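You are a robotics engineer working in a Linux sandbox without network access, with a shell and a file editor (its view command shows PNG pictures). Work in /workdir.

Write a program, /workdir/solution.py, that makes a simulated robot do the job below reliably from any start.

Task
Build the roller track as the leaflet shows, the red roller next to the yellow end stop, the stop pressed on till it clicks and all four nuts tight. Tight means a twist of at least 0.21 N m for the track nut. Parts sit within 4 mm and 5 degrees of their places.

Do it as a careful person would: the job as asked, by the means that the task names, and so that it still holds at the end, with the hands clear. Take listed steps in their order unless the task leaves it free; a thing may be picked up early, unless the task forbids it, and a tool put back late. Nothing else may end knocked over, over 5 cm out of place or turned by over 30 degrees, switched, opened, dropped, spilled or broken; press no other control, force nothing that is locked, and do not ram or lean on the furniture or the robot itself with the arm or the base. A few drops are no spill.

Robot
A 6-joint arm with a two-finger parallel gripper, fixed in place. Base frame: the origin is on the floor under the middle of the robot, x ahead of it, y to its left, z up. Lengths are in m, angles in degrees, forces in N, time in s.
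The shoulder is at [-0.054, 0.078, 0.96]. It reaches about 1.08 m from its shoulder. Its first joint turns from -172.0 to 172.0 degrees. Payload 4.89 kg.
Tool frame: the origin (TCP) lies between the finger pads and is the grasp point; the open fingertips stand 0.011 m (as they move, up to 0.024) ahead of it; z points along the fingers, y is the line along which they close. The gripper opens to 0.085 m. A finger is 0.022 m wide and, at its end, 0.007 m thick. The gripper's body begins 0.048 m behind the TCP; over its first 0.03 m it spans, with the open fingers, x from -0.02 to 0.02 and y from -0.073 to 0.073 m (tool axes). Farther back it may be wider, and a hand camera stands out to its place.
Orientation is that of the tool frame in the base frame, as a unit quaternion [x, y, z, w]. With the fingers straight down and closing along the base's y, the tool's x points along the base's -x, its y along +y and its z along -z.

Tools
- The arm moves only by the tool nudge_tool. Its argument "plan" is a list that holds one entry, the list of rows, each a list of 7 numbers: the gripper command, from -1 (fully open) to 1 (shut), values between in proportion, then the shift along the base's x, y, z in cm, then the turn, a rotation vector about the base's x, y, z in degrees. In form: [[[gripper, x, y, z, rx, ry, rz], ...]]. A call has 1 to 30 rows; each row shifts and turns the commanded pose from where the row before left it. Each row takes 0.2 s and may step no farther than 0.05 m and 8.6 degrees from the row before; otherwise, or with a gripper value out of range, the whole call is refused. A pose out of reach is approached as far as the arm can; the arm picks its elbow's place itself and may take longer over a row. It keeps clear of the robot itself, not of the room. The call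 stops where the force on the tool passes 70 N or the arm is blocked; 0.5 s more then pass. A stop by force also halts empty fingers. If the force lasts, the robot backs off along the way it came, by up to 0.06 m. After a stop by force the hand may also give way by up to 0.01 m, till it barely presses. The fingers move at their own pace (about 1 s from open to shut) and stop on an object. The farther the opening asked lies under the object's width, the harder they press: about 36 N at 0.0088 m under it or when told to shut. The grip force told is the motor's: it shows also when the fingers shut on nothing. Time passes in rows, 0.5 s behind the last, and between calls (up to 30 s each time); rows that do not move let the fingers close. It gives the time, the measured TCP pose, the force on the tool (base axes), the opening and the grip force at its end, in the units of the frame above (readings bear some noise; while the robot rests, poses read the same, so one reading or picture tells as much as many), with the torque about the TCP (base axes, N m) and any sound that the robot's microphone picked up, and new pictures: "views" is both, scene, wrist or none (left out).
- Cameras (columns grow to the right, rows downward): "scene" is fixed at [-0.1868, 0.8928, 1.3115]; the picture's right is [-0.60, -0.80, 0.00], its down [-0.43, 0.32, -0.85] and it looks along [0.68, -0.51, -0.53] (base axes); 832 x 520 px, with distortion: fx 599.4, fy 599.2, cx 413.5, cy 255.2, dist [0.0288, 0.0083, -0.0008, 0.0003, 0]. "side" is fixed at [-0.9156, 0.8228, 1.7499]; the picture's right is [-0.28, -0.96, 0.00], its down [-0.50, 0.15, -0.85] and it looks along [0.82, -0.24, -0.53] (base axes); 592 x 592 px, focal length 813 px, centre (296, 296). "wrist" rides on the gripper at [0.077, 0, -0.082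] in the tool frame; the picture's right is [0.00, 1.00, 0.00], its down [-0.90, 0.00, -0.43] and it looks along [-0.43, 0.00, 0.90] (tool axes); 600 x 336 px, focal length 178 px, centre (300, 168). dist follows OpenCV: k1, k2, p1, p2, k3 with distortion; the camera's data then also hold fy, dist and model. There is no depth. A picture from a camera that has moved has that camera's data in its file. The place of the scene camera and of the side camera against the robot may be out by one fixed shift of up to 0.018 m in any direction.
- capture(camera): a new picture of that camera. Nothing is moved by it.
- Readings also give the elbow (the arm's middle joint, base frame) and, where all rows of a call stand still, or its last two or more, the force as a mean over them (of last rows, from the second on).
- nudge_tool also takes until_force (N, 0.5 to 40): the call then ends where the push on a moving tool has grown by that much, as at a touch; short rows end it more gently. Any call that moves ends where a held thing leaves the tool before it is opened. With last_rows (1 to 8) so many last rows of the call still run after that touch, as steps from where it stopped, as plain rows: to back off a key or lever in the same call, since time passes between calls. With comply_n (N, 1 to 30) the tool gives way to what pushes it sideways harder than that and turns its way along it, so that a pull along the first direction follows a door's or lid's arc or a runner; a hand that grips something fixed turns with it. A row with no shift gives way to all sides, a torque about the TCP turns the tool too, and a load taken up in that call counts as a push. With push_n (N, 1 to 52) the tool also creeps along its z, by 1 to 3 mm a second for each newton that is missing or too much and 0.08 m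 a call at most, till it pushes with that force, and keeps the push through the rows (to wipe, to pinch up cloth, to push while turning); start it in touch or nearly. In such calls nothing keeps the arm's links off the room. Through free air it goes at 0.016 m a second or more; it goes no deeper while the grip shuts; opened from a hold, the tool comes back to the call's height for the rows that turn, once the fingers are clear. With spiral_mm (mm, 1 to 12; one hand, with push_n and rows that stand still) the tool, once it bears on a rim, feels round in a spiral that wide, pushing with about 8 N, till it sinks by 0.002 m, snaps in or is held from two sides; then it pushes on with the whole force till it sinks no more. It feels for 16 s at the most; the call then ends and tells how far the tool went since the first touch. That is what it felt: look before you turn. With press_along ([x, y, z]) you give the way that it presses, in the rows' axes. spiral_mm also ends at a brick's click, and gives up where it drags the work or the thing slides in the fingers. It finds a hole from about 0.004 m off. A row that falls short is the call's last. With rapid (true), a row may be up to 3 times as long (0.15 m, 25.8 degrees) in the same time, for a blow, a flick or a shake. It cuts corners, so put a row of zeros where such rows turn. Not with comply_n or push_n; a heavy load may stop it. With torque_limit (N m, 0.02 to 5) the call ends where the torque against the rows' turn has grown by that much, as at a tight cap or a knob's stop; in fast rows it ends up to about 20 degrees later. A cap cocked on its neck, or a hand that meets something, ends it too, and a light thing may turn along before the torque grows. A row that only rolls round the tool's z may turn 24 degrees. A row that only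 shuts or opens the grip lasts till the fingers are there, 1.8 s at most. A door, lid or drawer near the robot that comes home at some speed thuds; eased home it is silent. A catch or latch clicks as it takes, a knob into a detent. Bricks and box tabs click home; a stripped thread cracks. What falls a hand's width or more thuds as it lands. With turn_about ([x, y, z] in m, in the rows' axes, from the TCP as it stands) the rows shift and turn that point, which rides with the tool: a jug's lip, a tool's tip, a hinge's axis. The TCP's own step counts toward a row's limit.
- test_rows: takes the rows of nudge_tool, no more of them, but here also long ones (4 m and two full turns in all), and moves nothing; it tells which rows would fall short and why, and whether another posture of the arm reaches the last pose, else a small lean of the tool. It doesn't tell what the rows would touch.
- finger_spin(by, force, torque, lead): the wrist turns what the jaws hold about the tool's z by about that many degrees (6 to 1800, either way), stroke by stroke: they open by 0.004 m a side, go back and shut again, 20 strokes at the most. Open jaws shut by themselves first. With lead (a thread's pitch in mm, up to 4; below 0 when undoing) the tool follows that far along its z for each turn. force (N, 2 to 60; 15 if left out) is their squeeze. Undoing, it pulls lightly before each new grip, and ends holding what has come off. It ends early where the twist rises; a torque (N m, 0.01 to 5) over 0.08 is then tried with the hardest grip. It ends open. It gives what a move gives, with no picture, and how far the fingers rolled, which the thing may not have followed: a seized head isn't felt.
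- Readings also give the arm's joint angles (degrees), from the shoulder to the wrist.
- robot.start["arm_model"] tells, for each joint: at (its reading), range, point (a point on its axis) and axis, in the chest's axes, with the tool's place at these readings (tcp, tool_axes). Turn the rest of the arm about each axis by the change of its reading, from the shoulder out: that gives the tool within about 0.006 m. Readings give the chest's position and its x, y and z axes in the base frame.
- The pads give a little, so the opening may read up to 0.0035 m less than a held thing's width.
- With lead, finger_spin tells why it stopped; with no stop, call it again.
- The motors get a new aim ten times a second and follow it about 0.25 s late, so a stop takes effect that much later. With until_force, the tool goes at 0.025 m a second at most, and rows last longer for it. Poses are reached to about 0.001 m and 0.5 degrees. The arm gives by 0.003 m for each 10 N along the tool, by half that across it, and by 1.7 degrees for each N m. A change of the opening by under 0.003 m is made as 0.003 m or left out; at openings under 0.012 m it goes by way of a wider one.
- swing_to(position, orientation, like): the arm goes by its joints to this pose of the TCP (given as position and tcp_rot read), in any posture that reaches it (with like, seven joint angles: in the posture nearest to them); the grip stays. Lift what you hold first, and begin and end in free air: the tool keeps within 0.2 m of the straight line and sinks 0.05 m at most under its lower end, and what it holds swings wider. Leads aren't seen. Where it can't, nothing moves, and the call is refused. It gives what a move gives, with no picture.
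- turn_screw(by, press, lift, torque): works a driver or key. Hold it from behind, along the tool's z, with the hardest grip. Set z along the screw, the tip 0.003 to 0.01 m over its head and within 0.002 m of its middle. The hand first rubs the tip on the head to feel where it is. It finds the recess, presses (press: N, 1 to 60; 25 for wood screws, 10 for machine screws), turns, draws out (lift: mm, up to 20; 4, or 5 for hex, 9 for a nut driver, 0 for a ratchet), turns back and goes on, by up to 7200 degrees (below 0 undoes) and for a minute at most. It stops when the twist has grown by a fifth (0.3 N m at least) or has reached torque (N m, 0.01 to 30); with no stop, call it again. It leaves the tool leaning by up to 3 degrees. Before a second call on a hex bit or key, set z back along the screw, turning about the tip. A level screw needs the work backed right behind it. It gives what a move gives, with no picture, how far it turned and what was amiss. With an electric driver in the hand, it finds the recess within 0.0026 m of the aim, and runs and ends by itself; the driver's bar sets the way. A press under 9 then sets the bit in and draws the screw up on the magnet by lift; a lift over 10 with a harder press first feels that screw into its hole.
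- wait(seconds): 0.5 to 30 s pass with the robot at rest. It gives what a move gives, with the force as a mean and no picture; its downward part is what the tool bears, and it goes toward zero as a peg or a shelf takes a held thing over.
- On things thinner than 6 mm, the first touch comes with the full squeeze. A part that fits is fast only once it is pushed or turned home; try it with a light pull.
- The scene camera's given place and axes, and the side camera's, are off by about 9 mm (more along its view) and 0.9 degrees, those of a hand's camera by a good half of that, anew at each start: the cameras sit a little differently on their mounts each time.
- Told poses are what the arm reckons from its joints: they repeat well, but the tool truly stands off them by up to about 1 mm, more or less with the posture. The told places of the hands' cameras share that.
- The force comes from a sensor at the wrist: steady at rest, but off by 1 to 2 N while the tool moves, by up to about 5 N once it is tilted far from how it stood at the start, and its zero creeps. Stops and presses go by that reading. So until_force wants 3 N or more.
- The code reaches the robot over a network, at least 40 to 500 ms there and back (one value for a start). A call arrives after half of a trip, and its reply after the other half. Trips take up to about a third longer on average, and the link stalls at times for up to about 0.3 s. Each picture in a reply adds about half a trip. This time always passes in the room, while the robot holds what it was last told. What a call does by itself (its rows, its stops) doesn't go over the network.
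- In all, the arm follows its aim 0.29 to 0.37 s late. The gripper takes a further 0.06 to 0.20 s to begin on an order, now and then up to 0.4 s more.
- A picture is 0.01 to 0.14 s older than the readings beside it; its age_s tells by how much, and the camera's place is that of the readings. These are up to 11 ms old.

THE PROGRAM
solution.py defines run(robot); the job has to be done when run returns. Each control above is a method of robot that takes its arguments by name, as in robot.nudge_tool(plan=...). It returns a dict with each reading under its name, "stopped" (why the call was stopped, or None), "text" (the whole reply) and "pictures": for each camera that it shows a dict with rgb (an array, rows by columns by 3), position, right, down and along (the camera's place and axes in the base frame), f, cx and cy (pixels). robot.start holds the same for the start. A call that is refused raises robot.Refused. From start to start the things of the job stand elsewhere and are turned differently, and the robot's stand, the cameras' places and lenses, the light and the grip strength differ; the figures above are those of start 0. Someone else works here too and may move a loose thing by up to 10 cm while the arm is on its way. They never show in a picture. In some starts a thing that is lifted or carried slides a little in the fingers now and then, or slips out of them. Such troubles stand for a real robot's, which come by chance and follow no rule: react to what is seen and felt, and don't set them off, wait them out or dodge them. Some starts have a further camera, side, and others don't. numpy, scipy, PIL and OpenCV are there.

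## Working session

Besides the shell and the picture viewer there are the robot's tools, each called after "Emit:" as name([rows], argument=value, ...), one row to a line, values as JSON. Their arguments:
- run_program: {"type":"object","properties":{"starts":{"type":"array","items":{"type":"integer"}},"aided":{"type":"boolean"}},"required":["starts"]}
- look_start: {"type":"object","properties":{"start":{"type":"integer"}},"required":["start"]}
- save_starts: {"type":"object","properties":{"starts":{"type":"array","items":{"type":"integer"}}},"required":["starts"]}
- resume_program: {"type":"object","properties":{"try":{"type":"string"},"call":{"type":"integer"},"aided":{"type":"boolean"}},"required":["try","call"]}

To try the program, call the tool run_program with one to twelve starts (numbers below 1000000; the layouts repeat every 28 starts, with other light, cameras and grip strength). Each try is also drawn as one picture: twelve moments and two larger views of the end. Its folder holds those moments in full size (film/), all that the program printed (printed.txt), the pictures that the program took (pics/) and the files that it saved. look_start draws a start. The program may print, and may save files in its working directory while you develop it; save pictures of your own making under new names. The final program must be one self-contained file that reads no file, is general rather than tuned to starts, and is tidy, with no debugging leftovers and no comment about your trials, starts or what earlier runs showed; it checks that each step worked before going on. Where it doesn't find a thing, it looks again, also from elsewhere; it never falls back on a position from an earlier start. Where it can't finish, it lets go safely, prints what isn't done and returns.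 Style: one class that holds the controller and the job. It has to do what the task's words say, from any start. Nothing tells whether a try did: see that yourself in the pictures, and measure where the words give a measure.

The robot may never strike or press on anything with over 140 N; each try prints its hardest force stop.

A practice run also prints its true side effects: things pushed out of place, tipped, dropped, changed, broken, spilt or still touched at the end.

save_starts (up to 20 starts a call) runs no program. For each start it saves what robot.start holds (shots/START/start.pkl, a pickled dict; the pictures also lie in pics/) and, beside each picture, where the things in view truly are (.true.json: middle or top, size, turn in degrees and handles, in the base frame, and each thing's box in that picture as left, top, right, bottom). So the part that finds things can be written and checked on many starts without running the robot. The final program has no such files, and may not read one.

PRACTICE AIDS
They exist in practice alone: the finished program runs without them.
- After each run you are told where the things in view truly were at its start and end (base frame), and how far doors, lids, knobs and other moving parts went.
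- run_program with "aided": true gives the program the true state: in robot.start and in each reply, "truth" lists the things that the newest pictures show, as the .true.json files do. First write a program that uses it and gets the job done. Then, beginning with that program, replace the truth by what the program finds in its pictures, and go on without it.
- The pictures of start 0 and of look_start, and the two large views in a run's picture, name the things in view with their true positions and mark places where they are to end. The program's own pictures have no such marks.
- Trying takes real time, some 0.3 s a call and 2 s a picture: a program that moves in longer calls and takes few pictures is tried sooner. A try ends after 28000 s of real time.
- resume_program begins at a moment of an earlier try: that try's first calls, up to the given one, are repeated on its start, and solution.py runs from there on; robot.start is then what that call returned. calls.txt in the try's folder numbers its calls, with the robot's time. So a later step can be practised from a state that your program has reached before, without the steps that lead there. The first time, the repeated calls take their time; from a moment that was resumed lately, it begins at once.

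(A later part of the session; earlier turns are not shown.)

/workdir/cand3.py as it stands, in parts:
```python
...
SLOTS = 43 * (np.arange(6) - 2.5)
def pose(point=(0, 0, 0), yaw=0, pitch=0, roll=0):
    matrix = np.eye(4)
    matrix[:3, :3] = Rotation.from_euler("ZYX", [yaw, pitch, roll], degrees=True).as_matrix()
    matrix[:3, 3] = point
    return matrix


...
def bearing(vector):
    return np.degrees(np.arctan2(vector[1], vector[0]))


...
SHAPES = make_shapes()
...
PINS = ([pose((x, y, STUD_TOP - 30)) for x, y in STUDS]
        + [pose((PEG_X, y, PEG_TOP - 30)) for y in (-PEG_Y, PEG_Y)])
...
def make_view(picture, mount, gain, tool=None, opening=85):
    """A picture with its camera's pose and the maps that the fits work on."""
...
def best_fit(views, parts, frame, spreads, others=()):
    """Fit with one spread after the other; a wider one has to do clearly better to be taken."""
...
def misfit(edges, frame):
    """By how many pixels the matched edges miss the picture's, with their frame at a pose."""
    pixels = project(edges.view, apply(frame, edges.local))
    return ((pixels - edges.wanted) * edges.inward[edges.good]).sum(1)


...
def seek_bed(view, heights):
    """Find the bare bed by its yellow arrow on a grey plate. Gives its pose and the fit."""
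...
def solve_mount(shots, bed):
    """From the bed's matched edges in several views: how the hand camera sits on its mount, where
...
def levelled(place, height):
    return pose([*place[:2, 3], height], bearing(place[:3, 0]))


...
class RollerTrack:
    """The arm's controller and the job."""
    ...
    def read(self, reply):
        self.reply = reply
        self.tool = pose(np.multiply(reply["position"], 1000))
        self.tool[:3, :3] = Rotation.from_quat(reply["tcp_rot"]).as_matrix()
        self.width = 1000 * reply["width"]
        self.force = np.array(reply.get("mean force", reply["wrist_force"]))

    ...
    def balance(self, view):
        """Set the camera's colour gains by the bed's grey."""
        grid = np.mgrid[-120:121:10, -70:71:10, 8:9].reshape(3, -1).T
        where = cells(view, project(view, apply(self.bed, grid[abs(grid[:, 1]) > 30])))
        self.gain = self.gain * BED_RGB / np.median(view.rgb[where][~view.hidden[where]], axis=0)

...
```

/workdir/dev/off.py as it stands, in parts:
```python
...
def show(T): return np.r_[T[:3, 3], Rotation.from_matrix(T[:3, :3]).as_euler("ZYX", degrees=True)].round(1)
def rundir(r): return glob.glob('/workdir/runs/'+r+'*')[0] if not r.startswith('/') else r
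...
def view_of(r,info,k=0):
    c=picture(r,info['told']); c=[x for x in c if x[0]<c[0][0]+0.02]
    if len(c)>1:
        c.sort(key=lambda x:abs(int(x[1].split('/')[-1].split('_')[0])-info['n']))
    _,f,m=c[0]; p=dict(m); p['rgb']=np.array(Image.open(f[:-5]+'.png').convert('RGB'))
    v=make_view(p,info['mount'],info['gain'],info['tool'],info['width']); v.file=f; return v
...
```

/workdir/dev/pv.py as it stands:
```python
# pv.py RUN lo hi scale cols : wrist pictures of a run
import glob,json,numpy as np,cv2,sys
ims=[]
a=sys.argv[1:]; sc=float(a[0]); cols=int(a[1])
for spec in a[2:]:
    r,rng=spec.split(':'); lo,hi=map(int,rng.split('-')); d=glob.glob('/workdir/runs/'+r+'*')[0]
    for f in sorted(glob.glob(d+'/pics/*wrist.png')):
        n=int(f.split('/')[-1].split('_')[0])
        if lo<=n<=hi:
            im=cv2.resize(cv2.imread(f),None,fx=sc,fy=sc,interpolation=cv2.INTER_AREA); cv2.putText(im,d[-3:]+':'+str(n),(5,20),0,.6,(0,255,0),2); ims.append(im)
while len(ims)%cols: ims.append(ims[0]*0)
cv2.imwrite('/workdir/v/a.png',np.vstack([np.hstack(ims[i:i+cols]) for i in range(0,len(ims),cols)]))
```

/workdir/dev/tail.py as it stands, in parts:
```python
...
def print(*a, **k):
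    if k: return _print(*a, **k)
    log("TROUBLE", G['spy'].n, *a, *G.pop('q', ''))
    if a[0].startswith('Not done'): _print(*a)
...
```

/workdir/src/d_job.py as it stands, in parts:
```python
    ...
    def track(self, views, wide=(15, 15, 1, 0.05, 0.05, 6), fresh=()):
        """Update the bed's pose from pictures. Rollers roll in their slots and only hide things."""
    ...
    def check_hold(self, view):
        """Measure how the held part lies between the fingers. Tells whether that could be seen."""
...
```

```bash
cd /workdir && cat > solution.py <<'E'
import numpy as np
def run(robot):
    r = robot.start
    print({k: r.get(k) for k in ('position', 'tcp_rot', 'width', 'wrist_force', 'joint angles', 'elbow', 'stopped')})
    for c in ('scene', 'wrist'):
        robot.capture(camera=c)
E
```

```text
(no output)
```

Emit:
resume_program(try="031_start223", call=531)

```text
start 223: the program ran to its end; ended at 1223 s after 2 calls; force stops 0; side effects: track stop is still touched; picture: runs/032_start223/film.png
truly, at the start (base frame, m): track bed middle [0.922, -0.085, 0.769], turned -87.0 degrees; side rail middle [0.891, -0.29, 0.755], turned 3.0 degrees; keeper bar middle [0.947, -0.386, 0.755], turned 7.0 degrees; side rail middle [0.846, -0.595, 0.755], turned 8.0 degrees; keeper bar middle [0.953, -0.441, 0.755], turned 7.0 degrees; track roller middle [0.81, 0.229, 0.76], turned -65.0 degrees; track roller middle [0.828, 0.19, 0.76], turned -65.0 degrees; track roller middle [0.847, 0.151, 0.76], turned -65.0 degrees; track roller middle [0.755, 0.346, 0.76], turned -65.0 degrees; track roller middle [0.773, 0.307, 0.76], turned -65.0 degrees; brake roller middle [0.791, 0.268, 0.76], turned -65.0 degrees; track nut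 middle [0.681, 0.058, 0.748], turned 21.0 degrees; track nut middle [0.738, 0.012, 0.748], turned -34.0 degrees; track nut middle [0.753, -0.062, 0.748], turned -32.0 degrees; track nut middle [0.682, -0.085, 0.748], turned 100.0 degrees; end stop middle [0.724, -0.186, 0.749], turned -89.0 degrees
truly, at the end (base frame, m): track bed middle [0.841, -0.088, 0.769], turned -87.0 degrees; side rail middle [0.753, -0.092, 0.763], turned -87.0 degrees; keeper bar middle [0.929, -0.084, 0.781], turned -87.0 degrees; side rail middle [0.928, -0.083, 0.763], turned -87.0 degrees; keeper bar middle [0.753, -0.093, 0.781], turned -87.0 degrees; track roller middle [0.84, -0.067, 0.772], turned -87.0 degrees; track roller middle [0.837, -0.023, 0.772], turned -87.0 degrees; track roller middle [0.836, 0.02, 0.772], turned -87.0 degrees; track roller middle [0.845, -0.152, 0.772], turned -87.0 degrees; track roller middle [0.841, -0.109, 0.772], turned -87.0 degrees; brake roller middle [0.846, -0.195, 0.772], turned -87.0 degrees; track nut middle [0.746, 0.043, 0.792], turned 138.0 degrees; track nut middle [0.76, -0.229, 0.792], turned -152.0 degrees; track nut middle [0.936, -0.22, 0.792], turned -72.0 degrees; track nut middle [0.922, 0.052, 0.792], turned 155.0 degrees; end stop middle [0.728, -0.373, 0.828], turned 107.0 degrees
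{'position': [0.6999, -0.3844, 0.8412], 'tcp_rot': [0.871, 0.171, 0.452, -0.087], 'width': 0.062, 'wrist_force': [-2.1, -2.5, -0.3], 'joint angles': [-57.1, 44.2, 0.0, 98.0, 157.3, 36.7, 108.3], 'elbow': [0.227, -0.245, 1.265], 'stopped': None}
```

Emit:
resume_program(try="031_start223", call=532)

```text
start 223: the program ran to its end; ended at 1229 s after 2 calls; force stops 0; side effects: track stop is still touched; picture: runs/033_start223/film.png
truly, at the start (base frame, m): track bed middle [0.922, -0.085, 0.769], turned -87.0 degrees; side rail middle [0.891, -0.29, 0.755], turned 3.0 degrees; keeper bar middle [0.947, -0.386, 0.755], turned 7.0 degrees; side rail middle [0.846, -0.595, 0.755], turned 8.0 degrees; keeper bar middle [0.953, -0.441, 0.755], turned 7.0 degrees; track roller middle [0.81, 0.229, 0.76], turned -65.0 degrees; track roller middle [0.828, 0.19, 0.76], turned -65.0 degrees; track roller middle [0.847, 0.151, 0.76], turned -65.0 degrees; track roller middle [0.755, 0.346, 0.76], turned -65.0 degrees; track roller middle [0.773, 0.307, 0.76], turned -65.0 degrees; brake roller middle [0.791, 0.268, 0.76], turned -65.0 degrees; track nut middle [0.681, 0.058, 0.748], turned 21.0 degrees; track nut middle [0.738, 0.012, 0.748], turned -34.0 degrees; track nut middle [0.753, -0.062, 0.748], turned -32.0 degrees; track nut middle [0.682, -0.085, 0.748], turned 100.0 degrees; end stop middle [0.724, -0.186, 0.749], turned -89.0 degrees
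truly, at the end (base frame, m): track bed middle [0.795, 0.097, 0.769], turned -112.0 degrees; side rail middle [0.713, 0.13, 0.763], turned -112.0 degrees; keeper bar middle [0.877, 0.065, 0.781], turned -112.0 degrees; side rail middle [0.877, 0.065, 0.763], turned -112.0 degrees; keeper bar middle [0.712, 0.129, 0.781], turned -112.0 degrees; track roller middle [0.803, 0.117, 0.772], turned -112.0 degrees; track roller middle [0.818, 0.158, 0.772], turned -111.0 degrees; track roller middle [0.835, 0.197, 0.772], turned -112.0 degrees; track roller middle [0.772, 0.037, 0.772], turned -111.0 degrees; track roller middle [0.787, 0.078, 0.772], turned -111.0 degrees; brake roller middle [0.756, -0.002, 0.772], turned -112.0 degrees; track nut middle [0.763, 0.256, 0.792], turned 113.0 degrees; track nut middle [0.663, 0.003, 0.792], turned -177.0 degrees; track nut middle [0.827, -0.062, 0.792], turned -96.0 degrees; track nut middle [0.927, 0.191, 0.792], turned 130.0 degrees; end stop middle [0.794, 0.224, 0.825], turned -140.0 degrees
{'position': [0.7909, 0.2228, 0.8457], 'tcp_rot': [-0.278, 0.913, 0.068, 0.29], 'width': 0.0632, 'wrist_force': [3.8, -23.3, 2.7], 'joint angles': [1.9, 39.7, 0.0, 98.8, 169.7, 74.4, -27.7], 'elbow': [0.331, 0.016, 1.287], 'stopped': None}
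```

```bash
cd /workdir && ls runs/032_start223/pics runs/033_start223/pics | tail -22; python - <<'E'
import cv2,glob,numpy as np
a=[cv2.imread(sorted(glob.glob(f'runs/{r}_start223/pics/*scene.png'))[-1]) for r in ('032','033')]
b=[cv2.imread(sorted(glob.glob(f'runs/{r}_start223/pics/*wrist.png'))[-1]) for r in ('032','033')]
b=[cv2.resize(x,(a[0].shape[1],int(336*a[0].shape[1]/600))) for x in b]
cv2.imwrite('v/a.png',np.vstack([np.hstack(a),np.hstack(b)]))
E
```

```text
runs/032_start223/pics:
588_scene.json
588_scene.png
589_wrist.json
589_wrist.png

runs/033_start223/pics:
590_scene.json
590_scene.png
591_wrist.json
591_wrist.png
```

View /workdir/v/a.png

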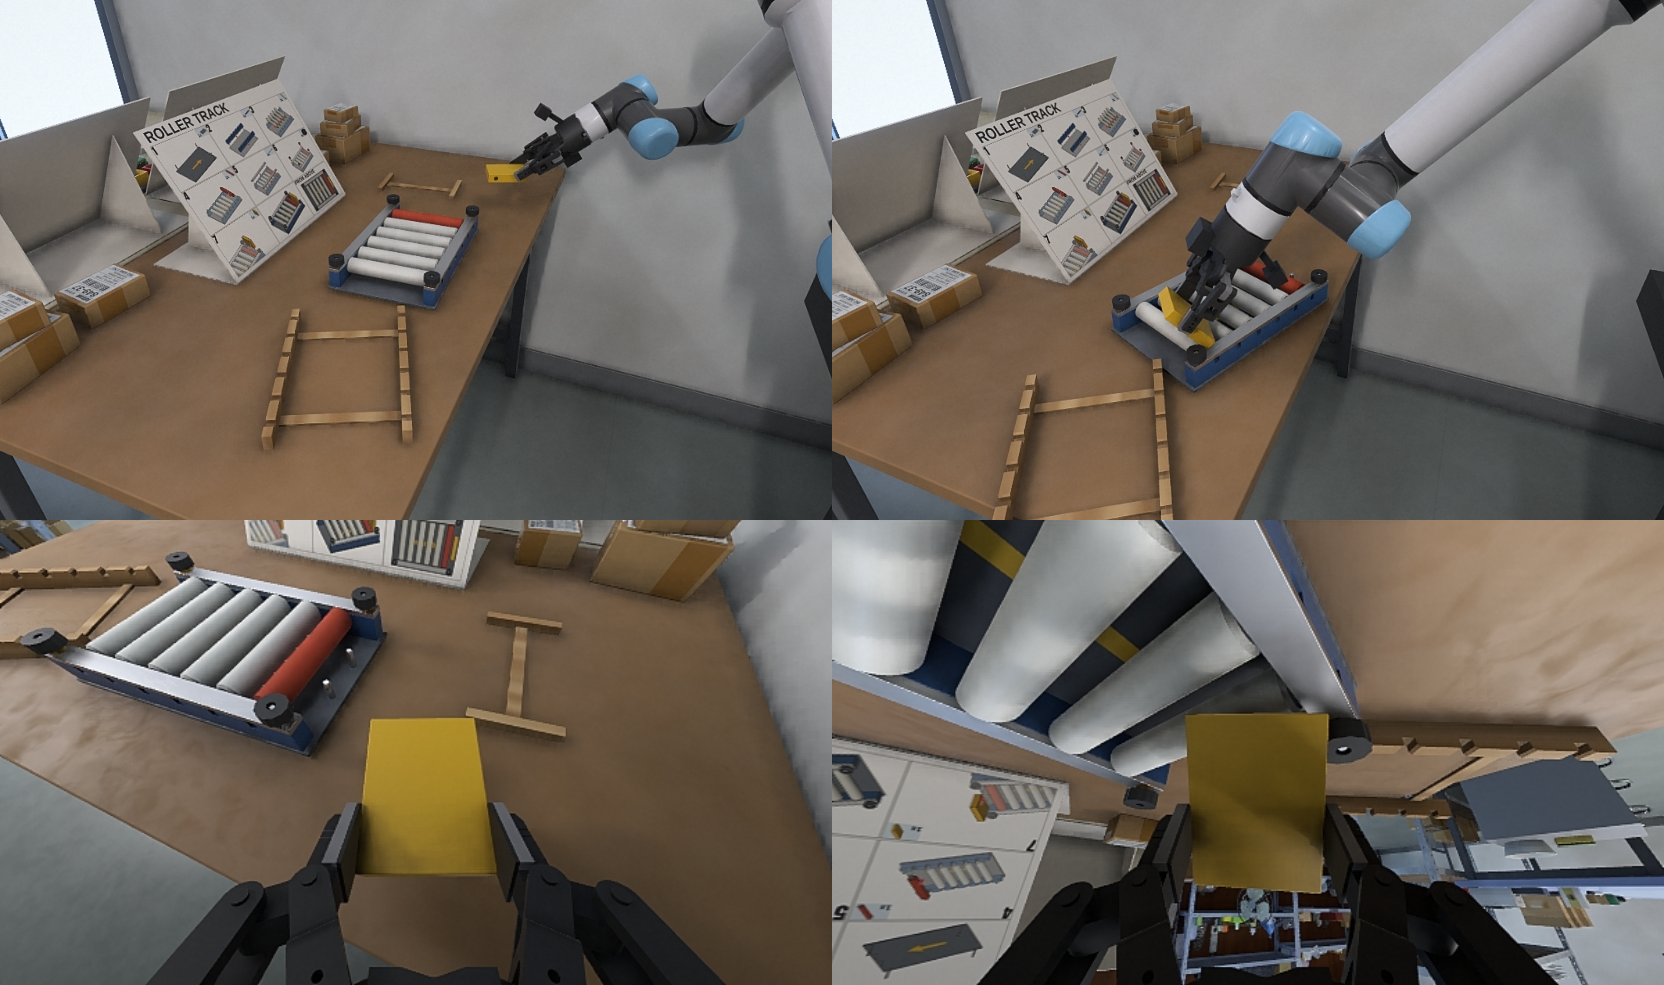

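```bash
cd /workdir && python dev/pv.py 0.8 3 031_start222:202-202 031_start222:230-230 031_start222:259-259 031_start222:287-287 031_start222:300-325 031_start218:213-213 031_start223:276-276
```

```text
(no output)
```

View /workdir/v/a.png

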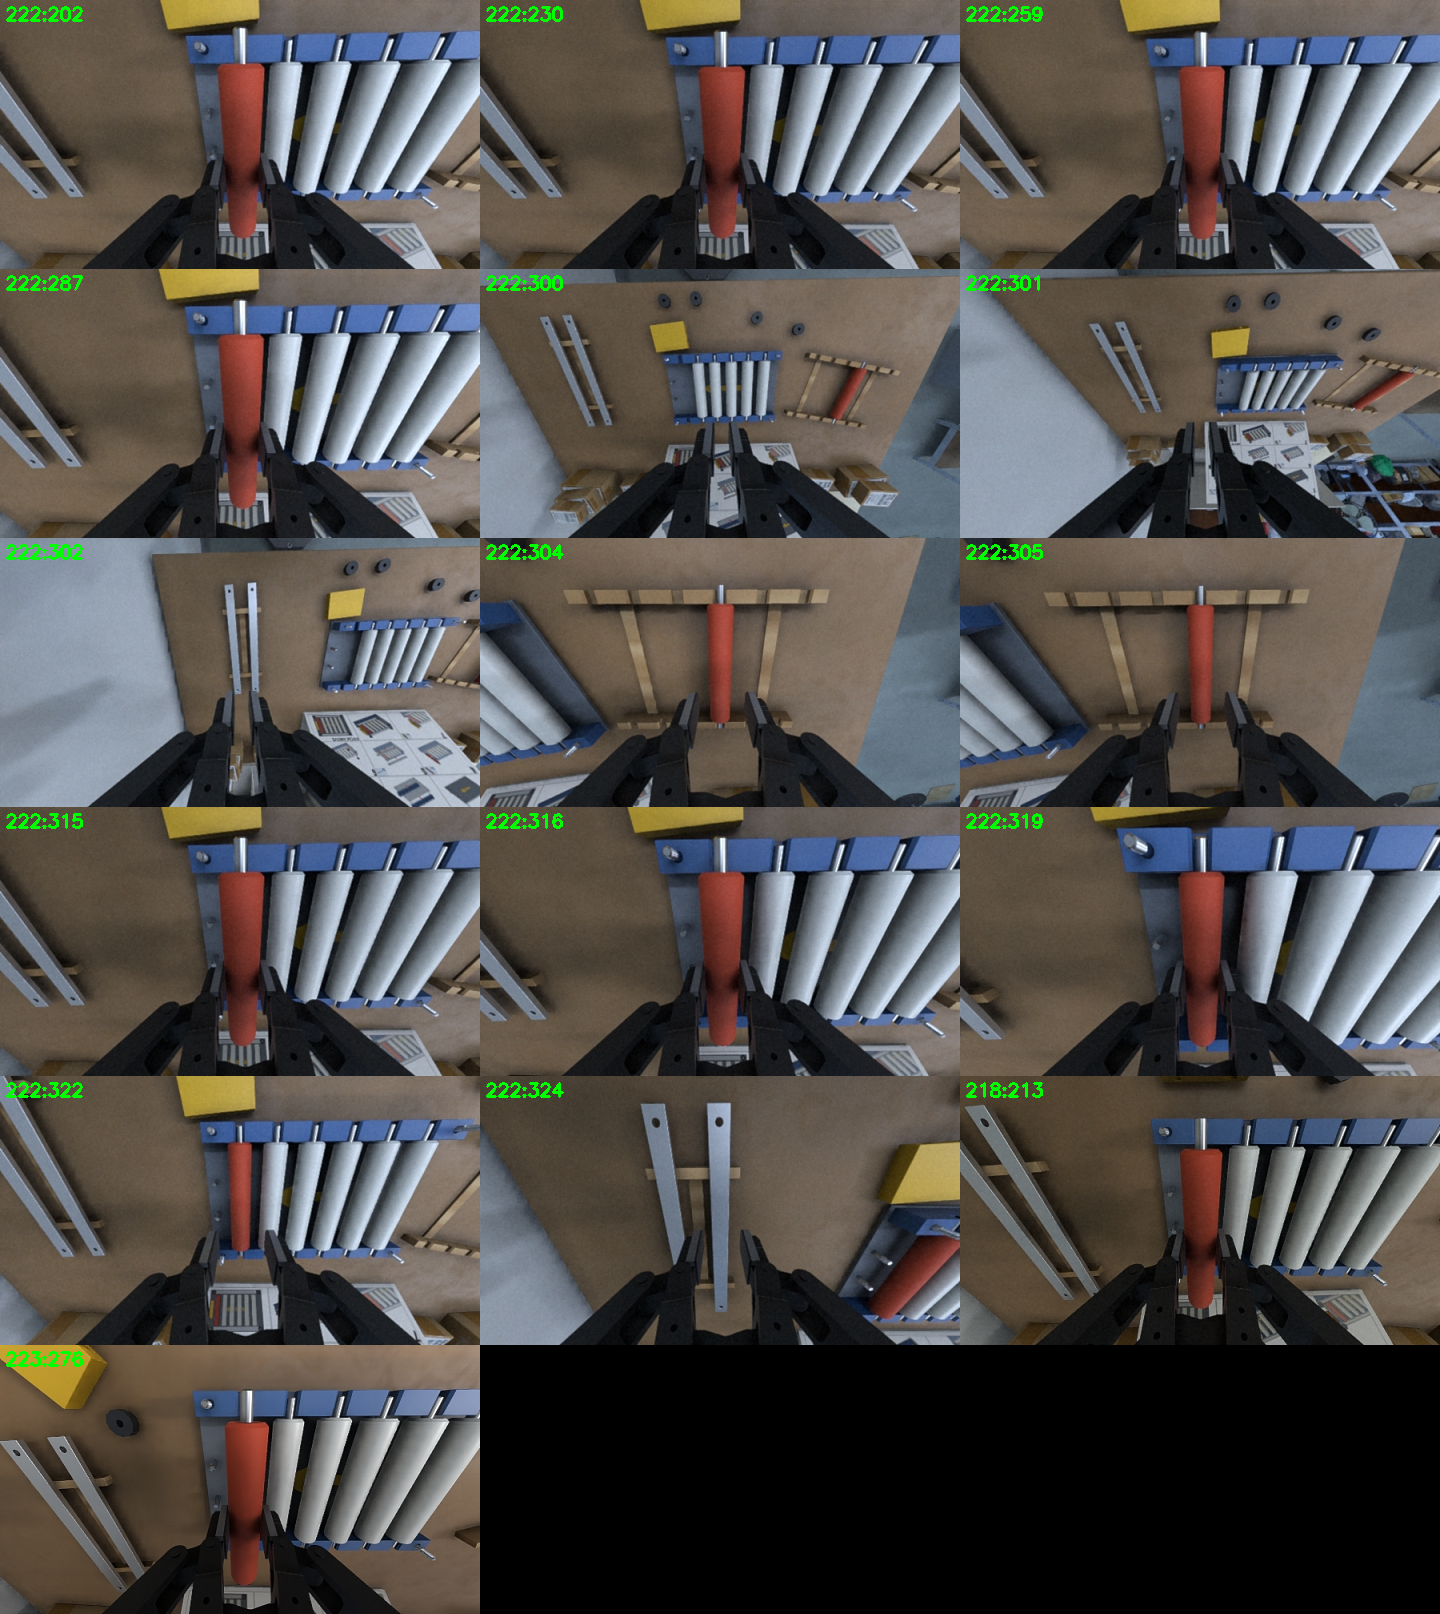

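```bash
cd /workdir && cat > dev/rec.py <<'E'
# rebuild views of a final run from its pictures alone
exec(open('/workdir/dev/off.py').read())
CAM=np.eye(4); CAM[:3,:3]=Rotation.from_matrix(np.transpose([[0,1,0],[-.9015,0,-.4327],[-.4327,0,.9015]])).as_matrix(); CAM[:3,3]=77,0,-82
def nums(r): return sorted(int(f.split('/')[-1].split('_')[0]) for f in glob.glob(rundir(r)+'/pics/*wrist.json'))
def load(r,n,mount=np.eye(4),gain=1,width=85):
    f=glob.glob(rundir(r)+f'/pics/{n:03d}_wrist.json')[0]; p=json.load(open(f)); p['rgb']=np.array(Image.open(f[:-5]+'.png').convert('RGB'))
    v=make_view(p,mount,gain); return make_view(p,mount,gain,v.told@inv(CAM),width)
def calib(r):
    j=RollerTrack.__new__(RollerTrack); j.gain=np.ones(3); shots=[]
    for n in nums(r)[:10]:
        v=load(r,n,gain=j.gain)
        if v.camera[2,3]>1150 and not shots: continue
        place,fit=seek_bed(v,740+np.array([-20,0,20]))
        if fit.quality>.6 and len(shots)<7:
            j.bed=levelled(place,place[2,3])
            if not shots: j.balance(v)
            shots+=fit.outlines
    j.mount,j.bed,miss=solve_mount(shots,j.bed); print(r,len(shots),miss,show(j.mount),show(j.bed))
    return j
def dots(edges,frame,scale=3):
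    v=edges.view; im=cv2.resize(v.rgb.clip(0,255).astype(np.uint8),None,fx=scale,fy=scale,interpolation=cv2.INTER_CUBIC)
    agree=~edges.sharp&np.isfinite(edges.found); agree[edges.good]=abs(misfit(edges,frame))<.9
    for p,a,d in zip(edges.pixels,agree,edges.inward):
        c=tuple(int(x) for x in ((p+.5)*scale).round()); col=(0,255,0) if a else (255,0,255)
        cv2.circle(im,c,2,col,-1); cv2.line(im,c,tuple(int(x) for x in ((p+.5+2*d)*scale).round()),col,1)
    return im
E
cat > dev/r1.py <<'E'
exec(open('/workdir/dev/rec.py').read())
r='031_start222'; j=calib(r)
v=load(r,202,j.mount,j.gain,28)
bed=j.bed
rollers=[('roller',bed@pose((x,0,32),90)) for x in SLOTS[:-1]]
firm=[('bed',bed)]+[('rail',bed@pose((0,y,23))) for y in (-88,88)]
held=[('red roller',bed@pose((SLOTS[-1],0,82),90))]
pins=[('pin',bed@p) for p in PINS]
for o in (rollers+held,rollers+held+pins):
    fit=best_fit([v],firm,bed,[(2,2,.5,.05,.05,.7),(15,15,1,.05,.05,6)],o); print(fit.quality,show(inv(bed)@fit.motion@bed))
Image.fromarray(dots(fit.outlines[0],fit.motion@bed)[:850,600:]).save('/workdir/v/a.png')
E
python dev/r1.py
```

```text
031_start222 7 0.24555958715390386 [-2.  -0.7  2.5  0.7  0.4 -0.3] [ 575.4 -475.3  739.8 -134.     0.     0. ]
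0.5102914969126383 [-0.5  0.2  1.   0.  -0.  -0. ]
0.5412056346734365 [-0.5  0.2  1.  -0.  -0.  -0. ]
```

View /workdir/v/a.png

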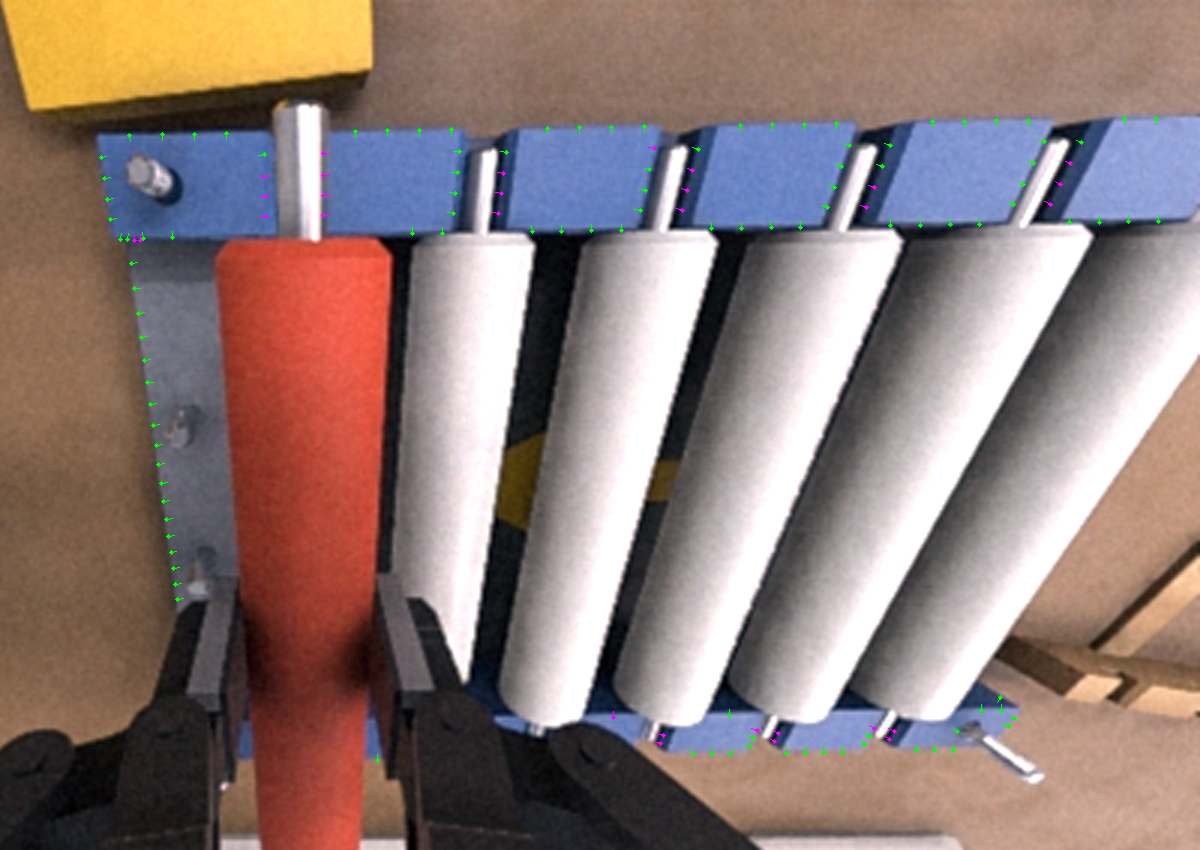

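```bash
cd /workdir && ls -d runs/*/ | while read d; do [ -f $d/fits.pkl ] && echo -n "$(basename $d) "; done; echo; cat > dev/r2.py <<'E'
exec(open('/workdir/dev/off.py').read())
import os
rows=[]
runs=[d for d in sorted(glob.glob('/workdir/runs/02[0-9]*')+glob.glob('/workdir/runs/030*')) if os.path.exists(d+'/fits.pkl')][int(sys.argv[1])::2]
for d in runs:
    F=pickle.load(open(d+'/fits.pkl','rb'))
    F=[f for f in F if f['who']=='track' and len(f['views'])==1 and len(f['parts'])==3 and sum('roller' in k and norm((inv(f['frame'])@p)[:2,3])<115 for k,p in f['others'])>=3]
    for f in F[::2]:
        try: v=view_of(d,f['views'][0])
        except Exception as e: continue
        bed=f['frame']; o=f['others']+[('pin',bed@p) for p in PINS]; out=[]
        for size in (None,(196,11,16),(196,9,16)):
            if size: SHAPES['axle']=SimpleNamespace(size=np.array(size,float))
            oo=o+([('axle',p) for k,p in o if 'roller' in k] if size else [])
            fit=best_fit([v],f['parts'],bed,f['spread'],oo)
            s=show(inv(bed)@fit.motion@bed); out.append([fit.quality,*s[[0,1,3]]])
        rows.append((d[-12:],f['n'],np.array(out)))
pickle.dump(rows,open(f'/tmp/r2_{sys.argv[1]}.pkl','wb'))
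E
(OMP_NUM_THREADS=1 timeout 550 python dev/r2.py 0 & OMP_NUM_THREADS=1 timeout 550 python dev/r2.py 1; wait); python - <<'E'
import pickle,numpy as np
R=pickle.load(open('/tmp/r2_0.pkl','rb'))+pickle.load(open('/tmp/r2_1.pkl','rb'))
A=np.array([r[2] for r in R]); print(A.shape)
np.set_printoptions(suppress=True,precision=2)
for k in range(3):
    print(k,'q',np.percentile(A[:,k,0],[0,1,5,25,50]),'|d| 50/90/99',np.percentile(abs(A[:,k,1:]),[50,90,99],axis=0).T.ravel(),'vs0',np.percentile(abs(A[:,k,1:]-A[:,0,1:]),[50,90,99],axis=0).T.ravel(), (A[:,k,1:]-A[:,0,1:]).mean(0))
for r in sorted(R,key=lambda r:r[2][1,0])[:8]: print(r[0],r[1],r[2].ravel())
E
```

```text
013_start0 014_start0 015_start0 015_start11 017_start100 017_start101 017_start102 017_start103 017_start104 017_start105 017_start106 017_start107 019_start0 019_start11 019_start13 019_start20 020_start108 020_start109 020_start110 020_start111 020_start112 020_start113 021_start114 021_start115 021_start116 021_start117 021_start118 021_start119 022_start120 022_start121 022_start122 022_start123 022_start124 022_start125 023_start126 023_start127 023_start128 023_start129 023_start130 023_start131 024_start132 024_start133 024_start134 024_start135 024_start136 024_start137 024_start138 024_start139 025_start140 025_start141 025_start142 025_start143 025_start144 025_start145 027_start201 028_start201 030_start208 030_start209 030_start215 
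(219, 3, 4)
0 q [0.45 0.48 0.54 0.66 0.75] |d| 50/90/99 [0.2  0.72 1.78 0.2  0.52 1.68 0.   0.1  0.2 ] vs0 [0. 0. 0. 0. 0. 0. 0. 0. 0.] [0. 0. 0.]
1 q [0.47 0.49 0.55 0.74 0.83] |d| 50/90/99 [0.2  0.7  1.8  0.2  0.5  1.46 0.   0.1  0.2 ] vs0 [0.   0.1  0.3  0.   0.1  0.46 0.   0.02 0.1 ] [0.02 0.01 0.  ]
2 q [0.44 0.48 0.58 0.74 0.81] |d| 50/90/99 [0.2  0.72 1.68 0.2  0.5  1.6  0.   0.1  0.2 ] vs0 [0.  0.1 0.3 0.  0.1 0.3 0.  0.  0.1] [ 0.01  0.   -0.  ]
025_start140 174 [ 0.45  0.   -0.1   0.    0.47 -0.1  -0.1   0.    0.46 -0.1  -0.1   0.  ]
022_start123 323 [ 0.58  0.    0.    0.    0.48  0.2  -0.2   0.1   0.47  0.2  -0.2   0.1 ]
022_start123 341 [ 0.51 -0.2   0.4   0.1   0.49 -0.2   0.4   0.    0.44 -0.4   0.4   0.  ]
024_start134 178 [ 0.53  0.6  -0.2   0.    0.49  0.7  -0.1  -0.    0.57  0.9  -0.1  -0.1 ]
020_start111 192 [ 0.54 -0.   -0.1  -0.    0.5  -0.5  -0.2  -0.    0.62 -0.3  -0.2   0.  ]
025_start142 203 [ 0.53  0.1   0.1  -0.    0.5  -0.    0.1  -0.    0.5   0.1   0.1  -0.  ]
025_start143 175 [ 0.5  -0.   -0.   -0.    0.51  0.   -0.   -0.    0.49  0.1  -0.   -0.  ]
022_start123 348 [ 0.51 -0.2  -0.1   0.    0.52 -0.2  -0.1   0.    0.6  -0.1  -0.1   0.  ]
```

```bash
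cd /workdir && python dev/pv.py 0.35 6 031_start222:10-100
```

```text
(no output)
```

View /workdir/v/a.png

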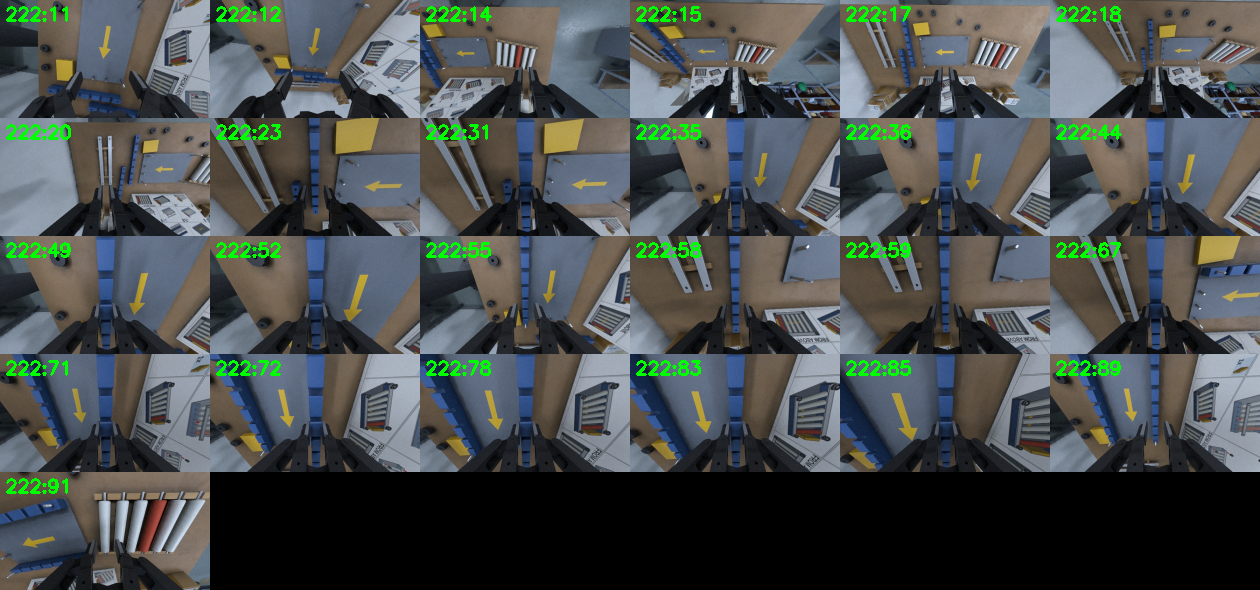

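```bash
cd /workdir && cat > dev/r1.py <<'E'
exec(open('/workdir/dev/rec.py').read())
r='031_start222'; j=calib(r); print(nums(r)[28:75])
j.table=j.bed.copy(); j.loose=[]; j.built=[('bed',np.eye(4))]+[('rail',pose((0,y,23))) for y in (-88,88)]
_b=best_fit
def best_fit(*a):
    f=_b(*a); print('   ',sys._getframe(1).f_code.co_name,round(f.quality,2)); G['f']=f; return f
G={}
def hover(n,kind,x,h):
    v=load(r,n,j.mount,j.gain,27.5); j.tool=v.tool; j.width=27.5
    j.held=SimpleNamespace(kind=kind,grip=inv(v.tool)@j.bed@pose((x,0,32+h),90))
    j.check_hold(v); print(n,show(inv(j.bed)@j.tool@j.held.grip))
    try: j.track([v])
    except RuntimeError as e: print(e)
    print([show(p)[:4] for k,p in j.built[1:3]])
ns=[n for n in nums(r) if n>91]
hover(ns[0],'roller',SLOTS[0],50); hover(ns[1],'roller',SLOTS[0],26)
j.built+=[('roller',pose((x,0,32),90)) for x in SLOTS[:-1]]
for n in (230,259,287,315,202): hover(n,'red roller',SLOTS[-1],50)
f=G['f']
Image.fromarray(dots(f.outlines[0],f.motion@j.bed)[:850,600:]).save('/workdir/v/a.png')
E
python dev/r1.py
```

```text
031_start222 7 0.24555958715390386 [-2.  -0.7  2.5  0.7  0.4 -0.3] [ 575.4 -475.3  739.8 -134.     0.     0. ]
[83, 85, 89, 91, 101, 103, 106, 110, 112, 122, 123, 127, 130, 133, 143, 144, 147, 150, 153, 163, 164, 167, 170, 173, 183, 184, 187, 190, 193, 202, 213, 214, 216, 217, 218, 220, 230, 241, 242, 243, 244, 245, 248, 249, 259, 269, 271]
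    check_hold 0.64
101 [-107.9    0.    82.2   90.    -0.     0.1]
    track 0.76
[array([  1. , -87.8,  23. ,   0. ]), array([ 1.1, 88.2, 23. , -0. ])]
    check_hold 0.82
103 [-107.3   -0.6   58.2   90.    -0.     0. ]
    track 0.97
[array([  0.8, -87.7,  23. ,   0. ]), array([ 1.1, 88.1, 23. , -0. ])]
    check_hold 0.83
230 [105.3  -0.4  81.9  90.   -0.1  -0.2]
    track 0.42
[array([  0.8, -87.7,  23. ,   0. ]), array([ 1.1, 88.1, 23. , -0. ])]
    check_hold 0.82
259 [107.   -0.1  81.7  89.8  -1.3  -0.2]
    track 0.43
[array([  0.8, -87.7,  23. ,   0. ]), array([ 1.1, 88.1, 23. , -0. ])]
    check_hold 0.78
287 [106.8  -0.5  81.5  89.9  -1.8   0.1]
    track 0.35
the track is not where it was seen
[array([  0.8, -87.7,  23. ,   0. ]), array([ 1.1, 88.1, 23. , -0. ])]
    check_hold 0.75
315 [109.3  -0.4  81.3  89.6  -1.    0. ]
    track 0.46
[array([  0.8, -87.7,  23. ,   0. ]), array([ 1.1, 88.1, 23. , -0. ])]
    check_hold 0.75
202 [107.7   1.3  83.1  89.7   0.   -0.1]
    track 0.36
the track is not where it was seen
[array([  0.8, -87.7,  23. ,   0. ]), array([ 1.1, 88.1, 23. , -0. ])]
```

View /workdir/v/a.png

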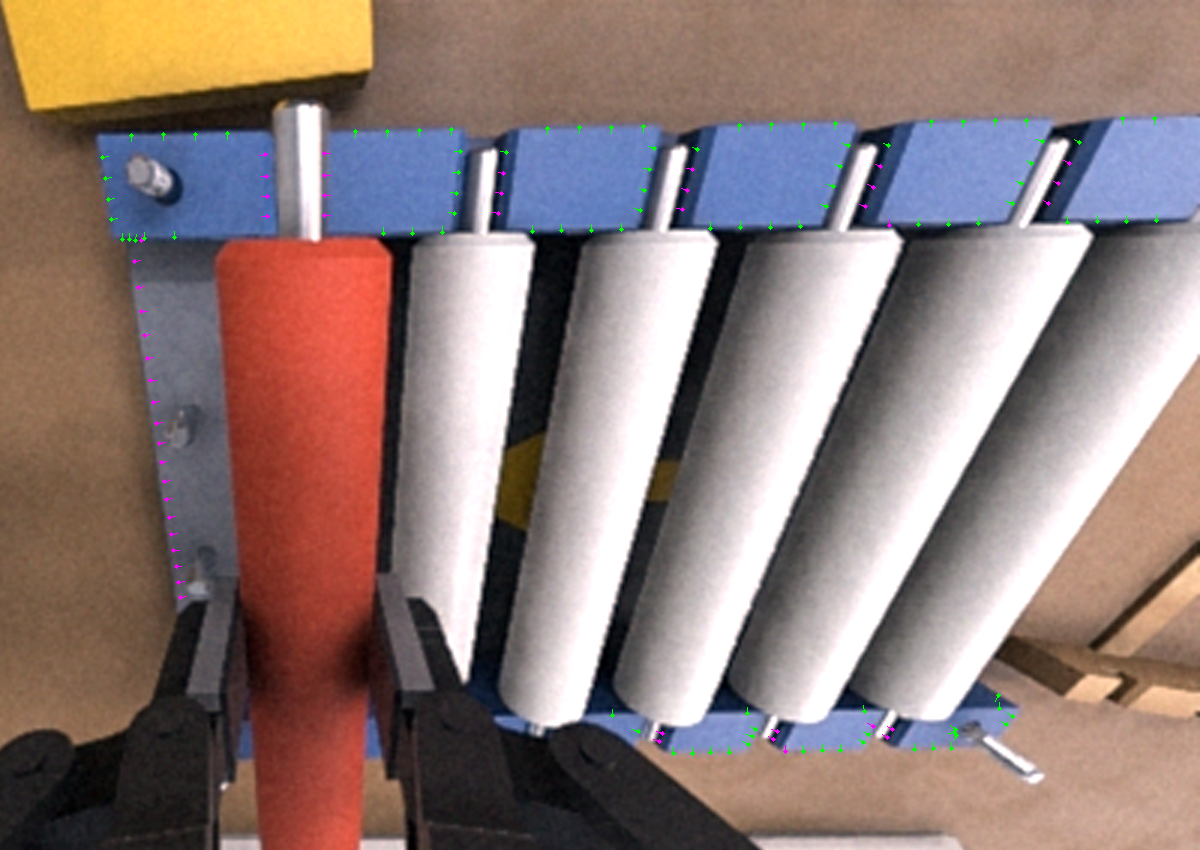

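```bash
cd /workdir && cat > dev/r3.py <<'E'
exec(open('/workdir/dev/off.py').read())
import os
for d in sorted(glob.glob('/workdir/runs/02[0-9]*')+glob.glob('/workdir/runs/030*')):
    if not os.path.exists(d+'/fits.pkl'): continue
    F=[f for f in pickle.load(open(d+'/fits.pkl','rb')) if f['who']=='track' and len(f['parts'])==3]
    if not F: continue
    L=[np.ravel([show(inv(f['frame'])@p)[[0,1]]-(0,np.sign((inv(f['frame'])@p)[1,3])*88) for k,p in f['parts'][1:]]).round(1) for f in F]
    U=[L[0]]+[b for a,b in zip(L,L[1:]) if abs(a-b).max()>0]
    t=inv(F[-1]['frame'])@F[-1]['views'][0]['tool']
    print(d[-8:],int(bearing(-t[:3,0])),*[u for u in U[1:]][-4:])
E
python dev/r3.py | tr -s ' '
```

```text
start108 0
start109 0
start110 0
start111 0
start112 0
start113 0
start114 90
start115 90
start116 179
start117 179
start118 90
start119 89
start121 0 [ 0. -0.8 0.4 0.4] [-0. -1. 0.4 0.2] [ 0.2 -0.9 0.4 0.3]
start122 0 [ 0. -0.9 0.3 -0.1] [-0.1 -1. 0.4 -0.2] [ 0.2 -1. 0.4 -0.1]
start123 0 [ 0.8 -1. 0.6 -0.2] [ 0.7 -1. 0.6 -0.2] [ 0.7 -0.9 0.6 -0.3]
start124 85 [ 1. -1. 0.4 -0.5] [ 0.9 -1. 0.4 -0.4] [ 0.8 -0.9 0.3 -0.3]
start125 179 [0.1 0.9 0.1 0.4] [-0.5 1.1 0.6 0.3] [-0.2 0.8 0.9 0.2]
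start132 179 [-0.3 1.1 0.2 0.3] [-0.4 1.1 0.1 0.5] [-0.4 1.1 0.4 0.5]
start133 0 [-0.5 -0.9 0.4 -0.1] [-0.7 -1. 0.5 0. ] [-0.2 -1. 0.6 -0.2]
start134 0 [ 0.8 -0.8 0.6 0.2] [ 0.8 -0.9 0.6 0.1] [ 0.9 -0.8 0.7 0.2]
start135 0 [ 0.8 -0.9 0.7 -0.2] [ 0.7 -0.9 0.8 -0.2] [ 0.8 -0.8 0.8 -0.1]
start136 0 [ 0.6 0.6 -0.2 0.1] [ 0.5 0.5 -0.4 0.1] [ 0.6 0.5 -0.3 0.2]
start137 0 [ 0.8 -1. 0.8 -0.3] [ 0.9 -1. 0.8 -0.3] [ 0.8 -0.9 0.8 -0.3]
start138 0 [-0.3 0.5 0.5 0.1] [-0.6 0.5 0.6 0.2] [0.1 0.4 0.3 0.1]
start139 0 [ 0.8 -0.9 0.3 -0.2] [ 0.9 -0.9 0.4 -0.2] [ 0.9 -0.9 0.5 -0.1]
start140 0 [ 1.1 0.5 0.9 -0.4] [ 1. 0.3 0.9 -0.2] [ 0.8 0.3 0.8 -0.3]
start141 0 [-0.4 -0.9 0.2 -0.3] [-0.4 -1. 0.2 -0.3] [-0.3 -0.9 0.3 -0.2]
start142 0 [ 0.7 -0.9 1. -0.2] [ 0.5 -0.9 1.2 -0.2] [ 0.7 -0.9 1. -0.2]
start143 0 [ 0.8 0.3 1. -0.2] [ 0.8 0.3 0.9 -0.5] [ 0.7 0.5 1. -0.4]
start144 -179 [-0.2 1.2 -0.1 -0.2] [-0.3 1.1 0.1 -0.3] [-0. 1.2 0.3 -0.2]
start145 179 [-0.5 0.9 0.3 0. ] [-0.8 0.9 0.5 0.1] [0. 1. 0.4 0.2]
start208 89 [-0.2 -1. 0.9 -0.5] [-0.4 -1. 1. -0.5] [-0.3 -0.9 0.9 -0.5]
start209 -91 [-0. 1.1 -0.2 0.2] [-0.4 1. -0.1 0.1] [-0.1 1.1 -0.3 0.2]
start215 90 [ 0.8 -0.9 0.9 -0.2] [ 0.9 -0.9 1. -0.2]
```

```bash
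cd /workdir && python dev/pv.py 0.42 5 031_start226:16-300
```

```text
(no output)
```

View /workdir/v/a.png

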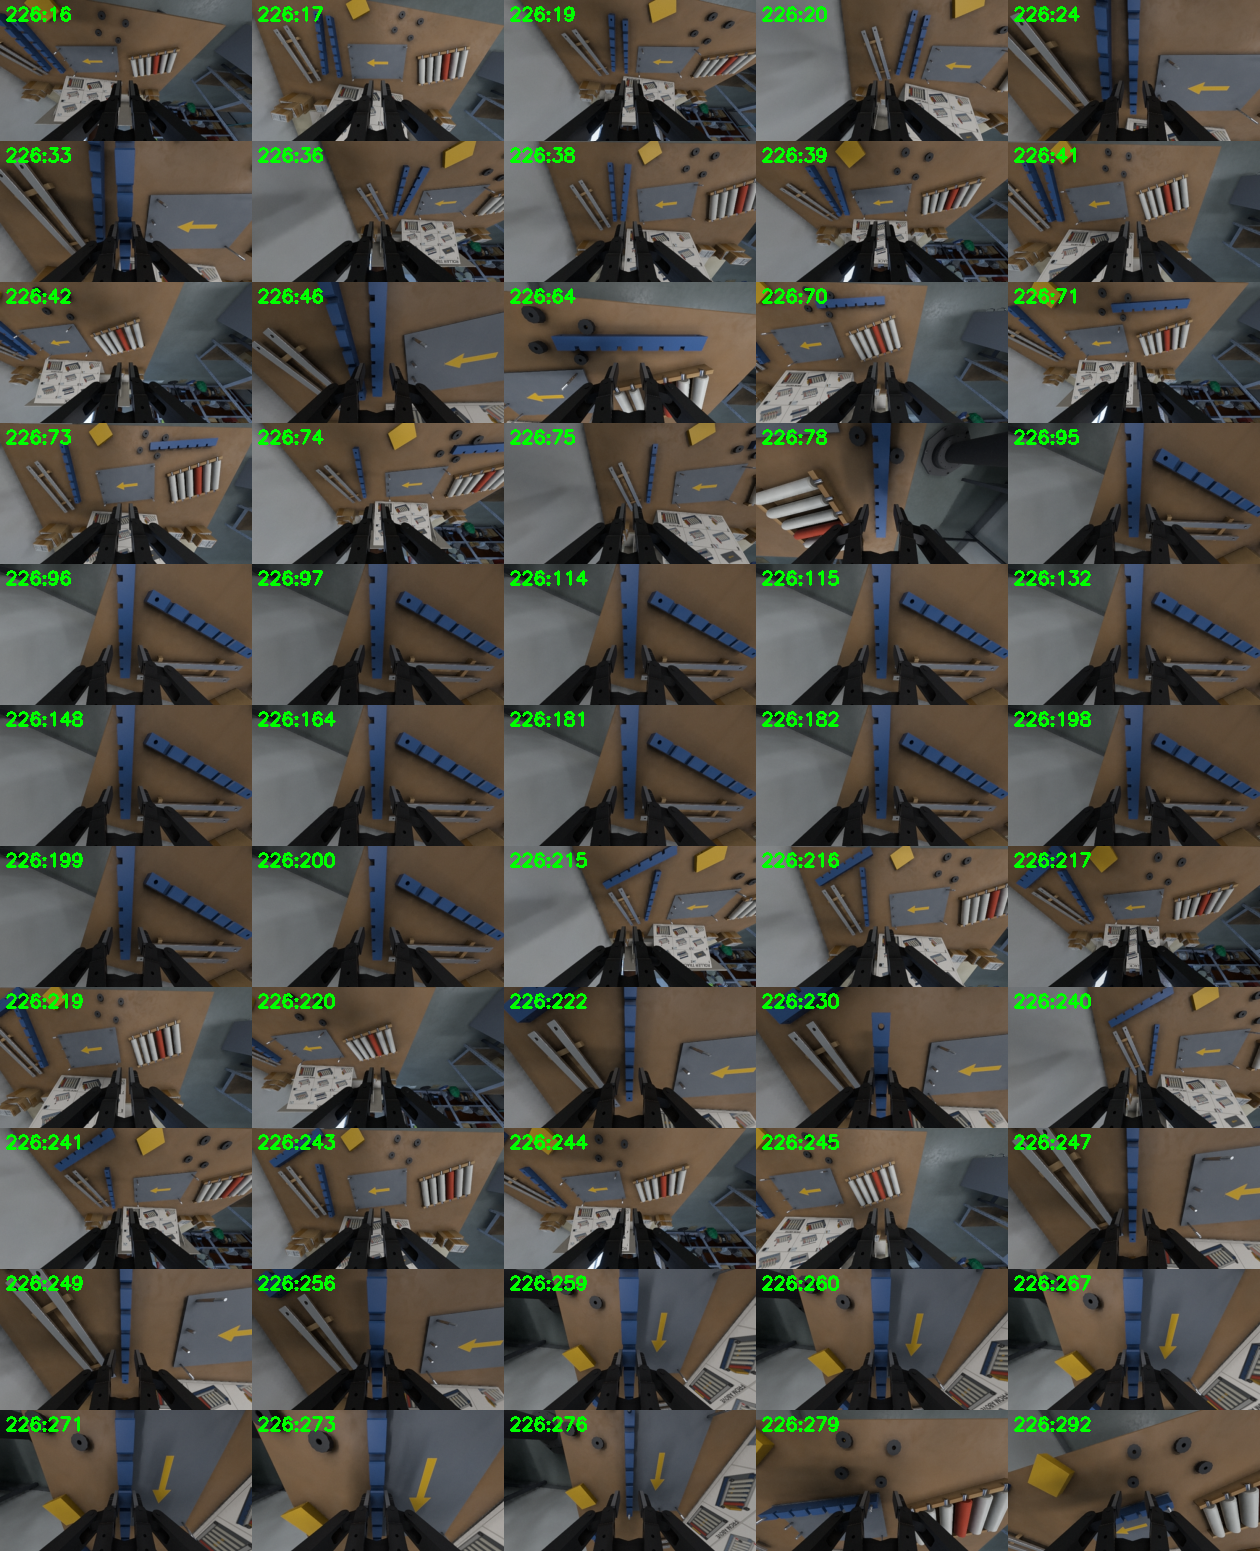

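```bash
cd /workdir && python dev/pv.py 0.42 5 031_start226:300-620
```

```text
(no output)
```

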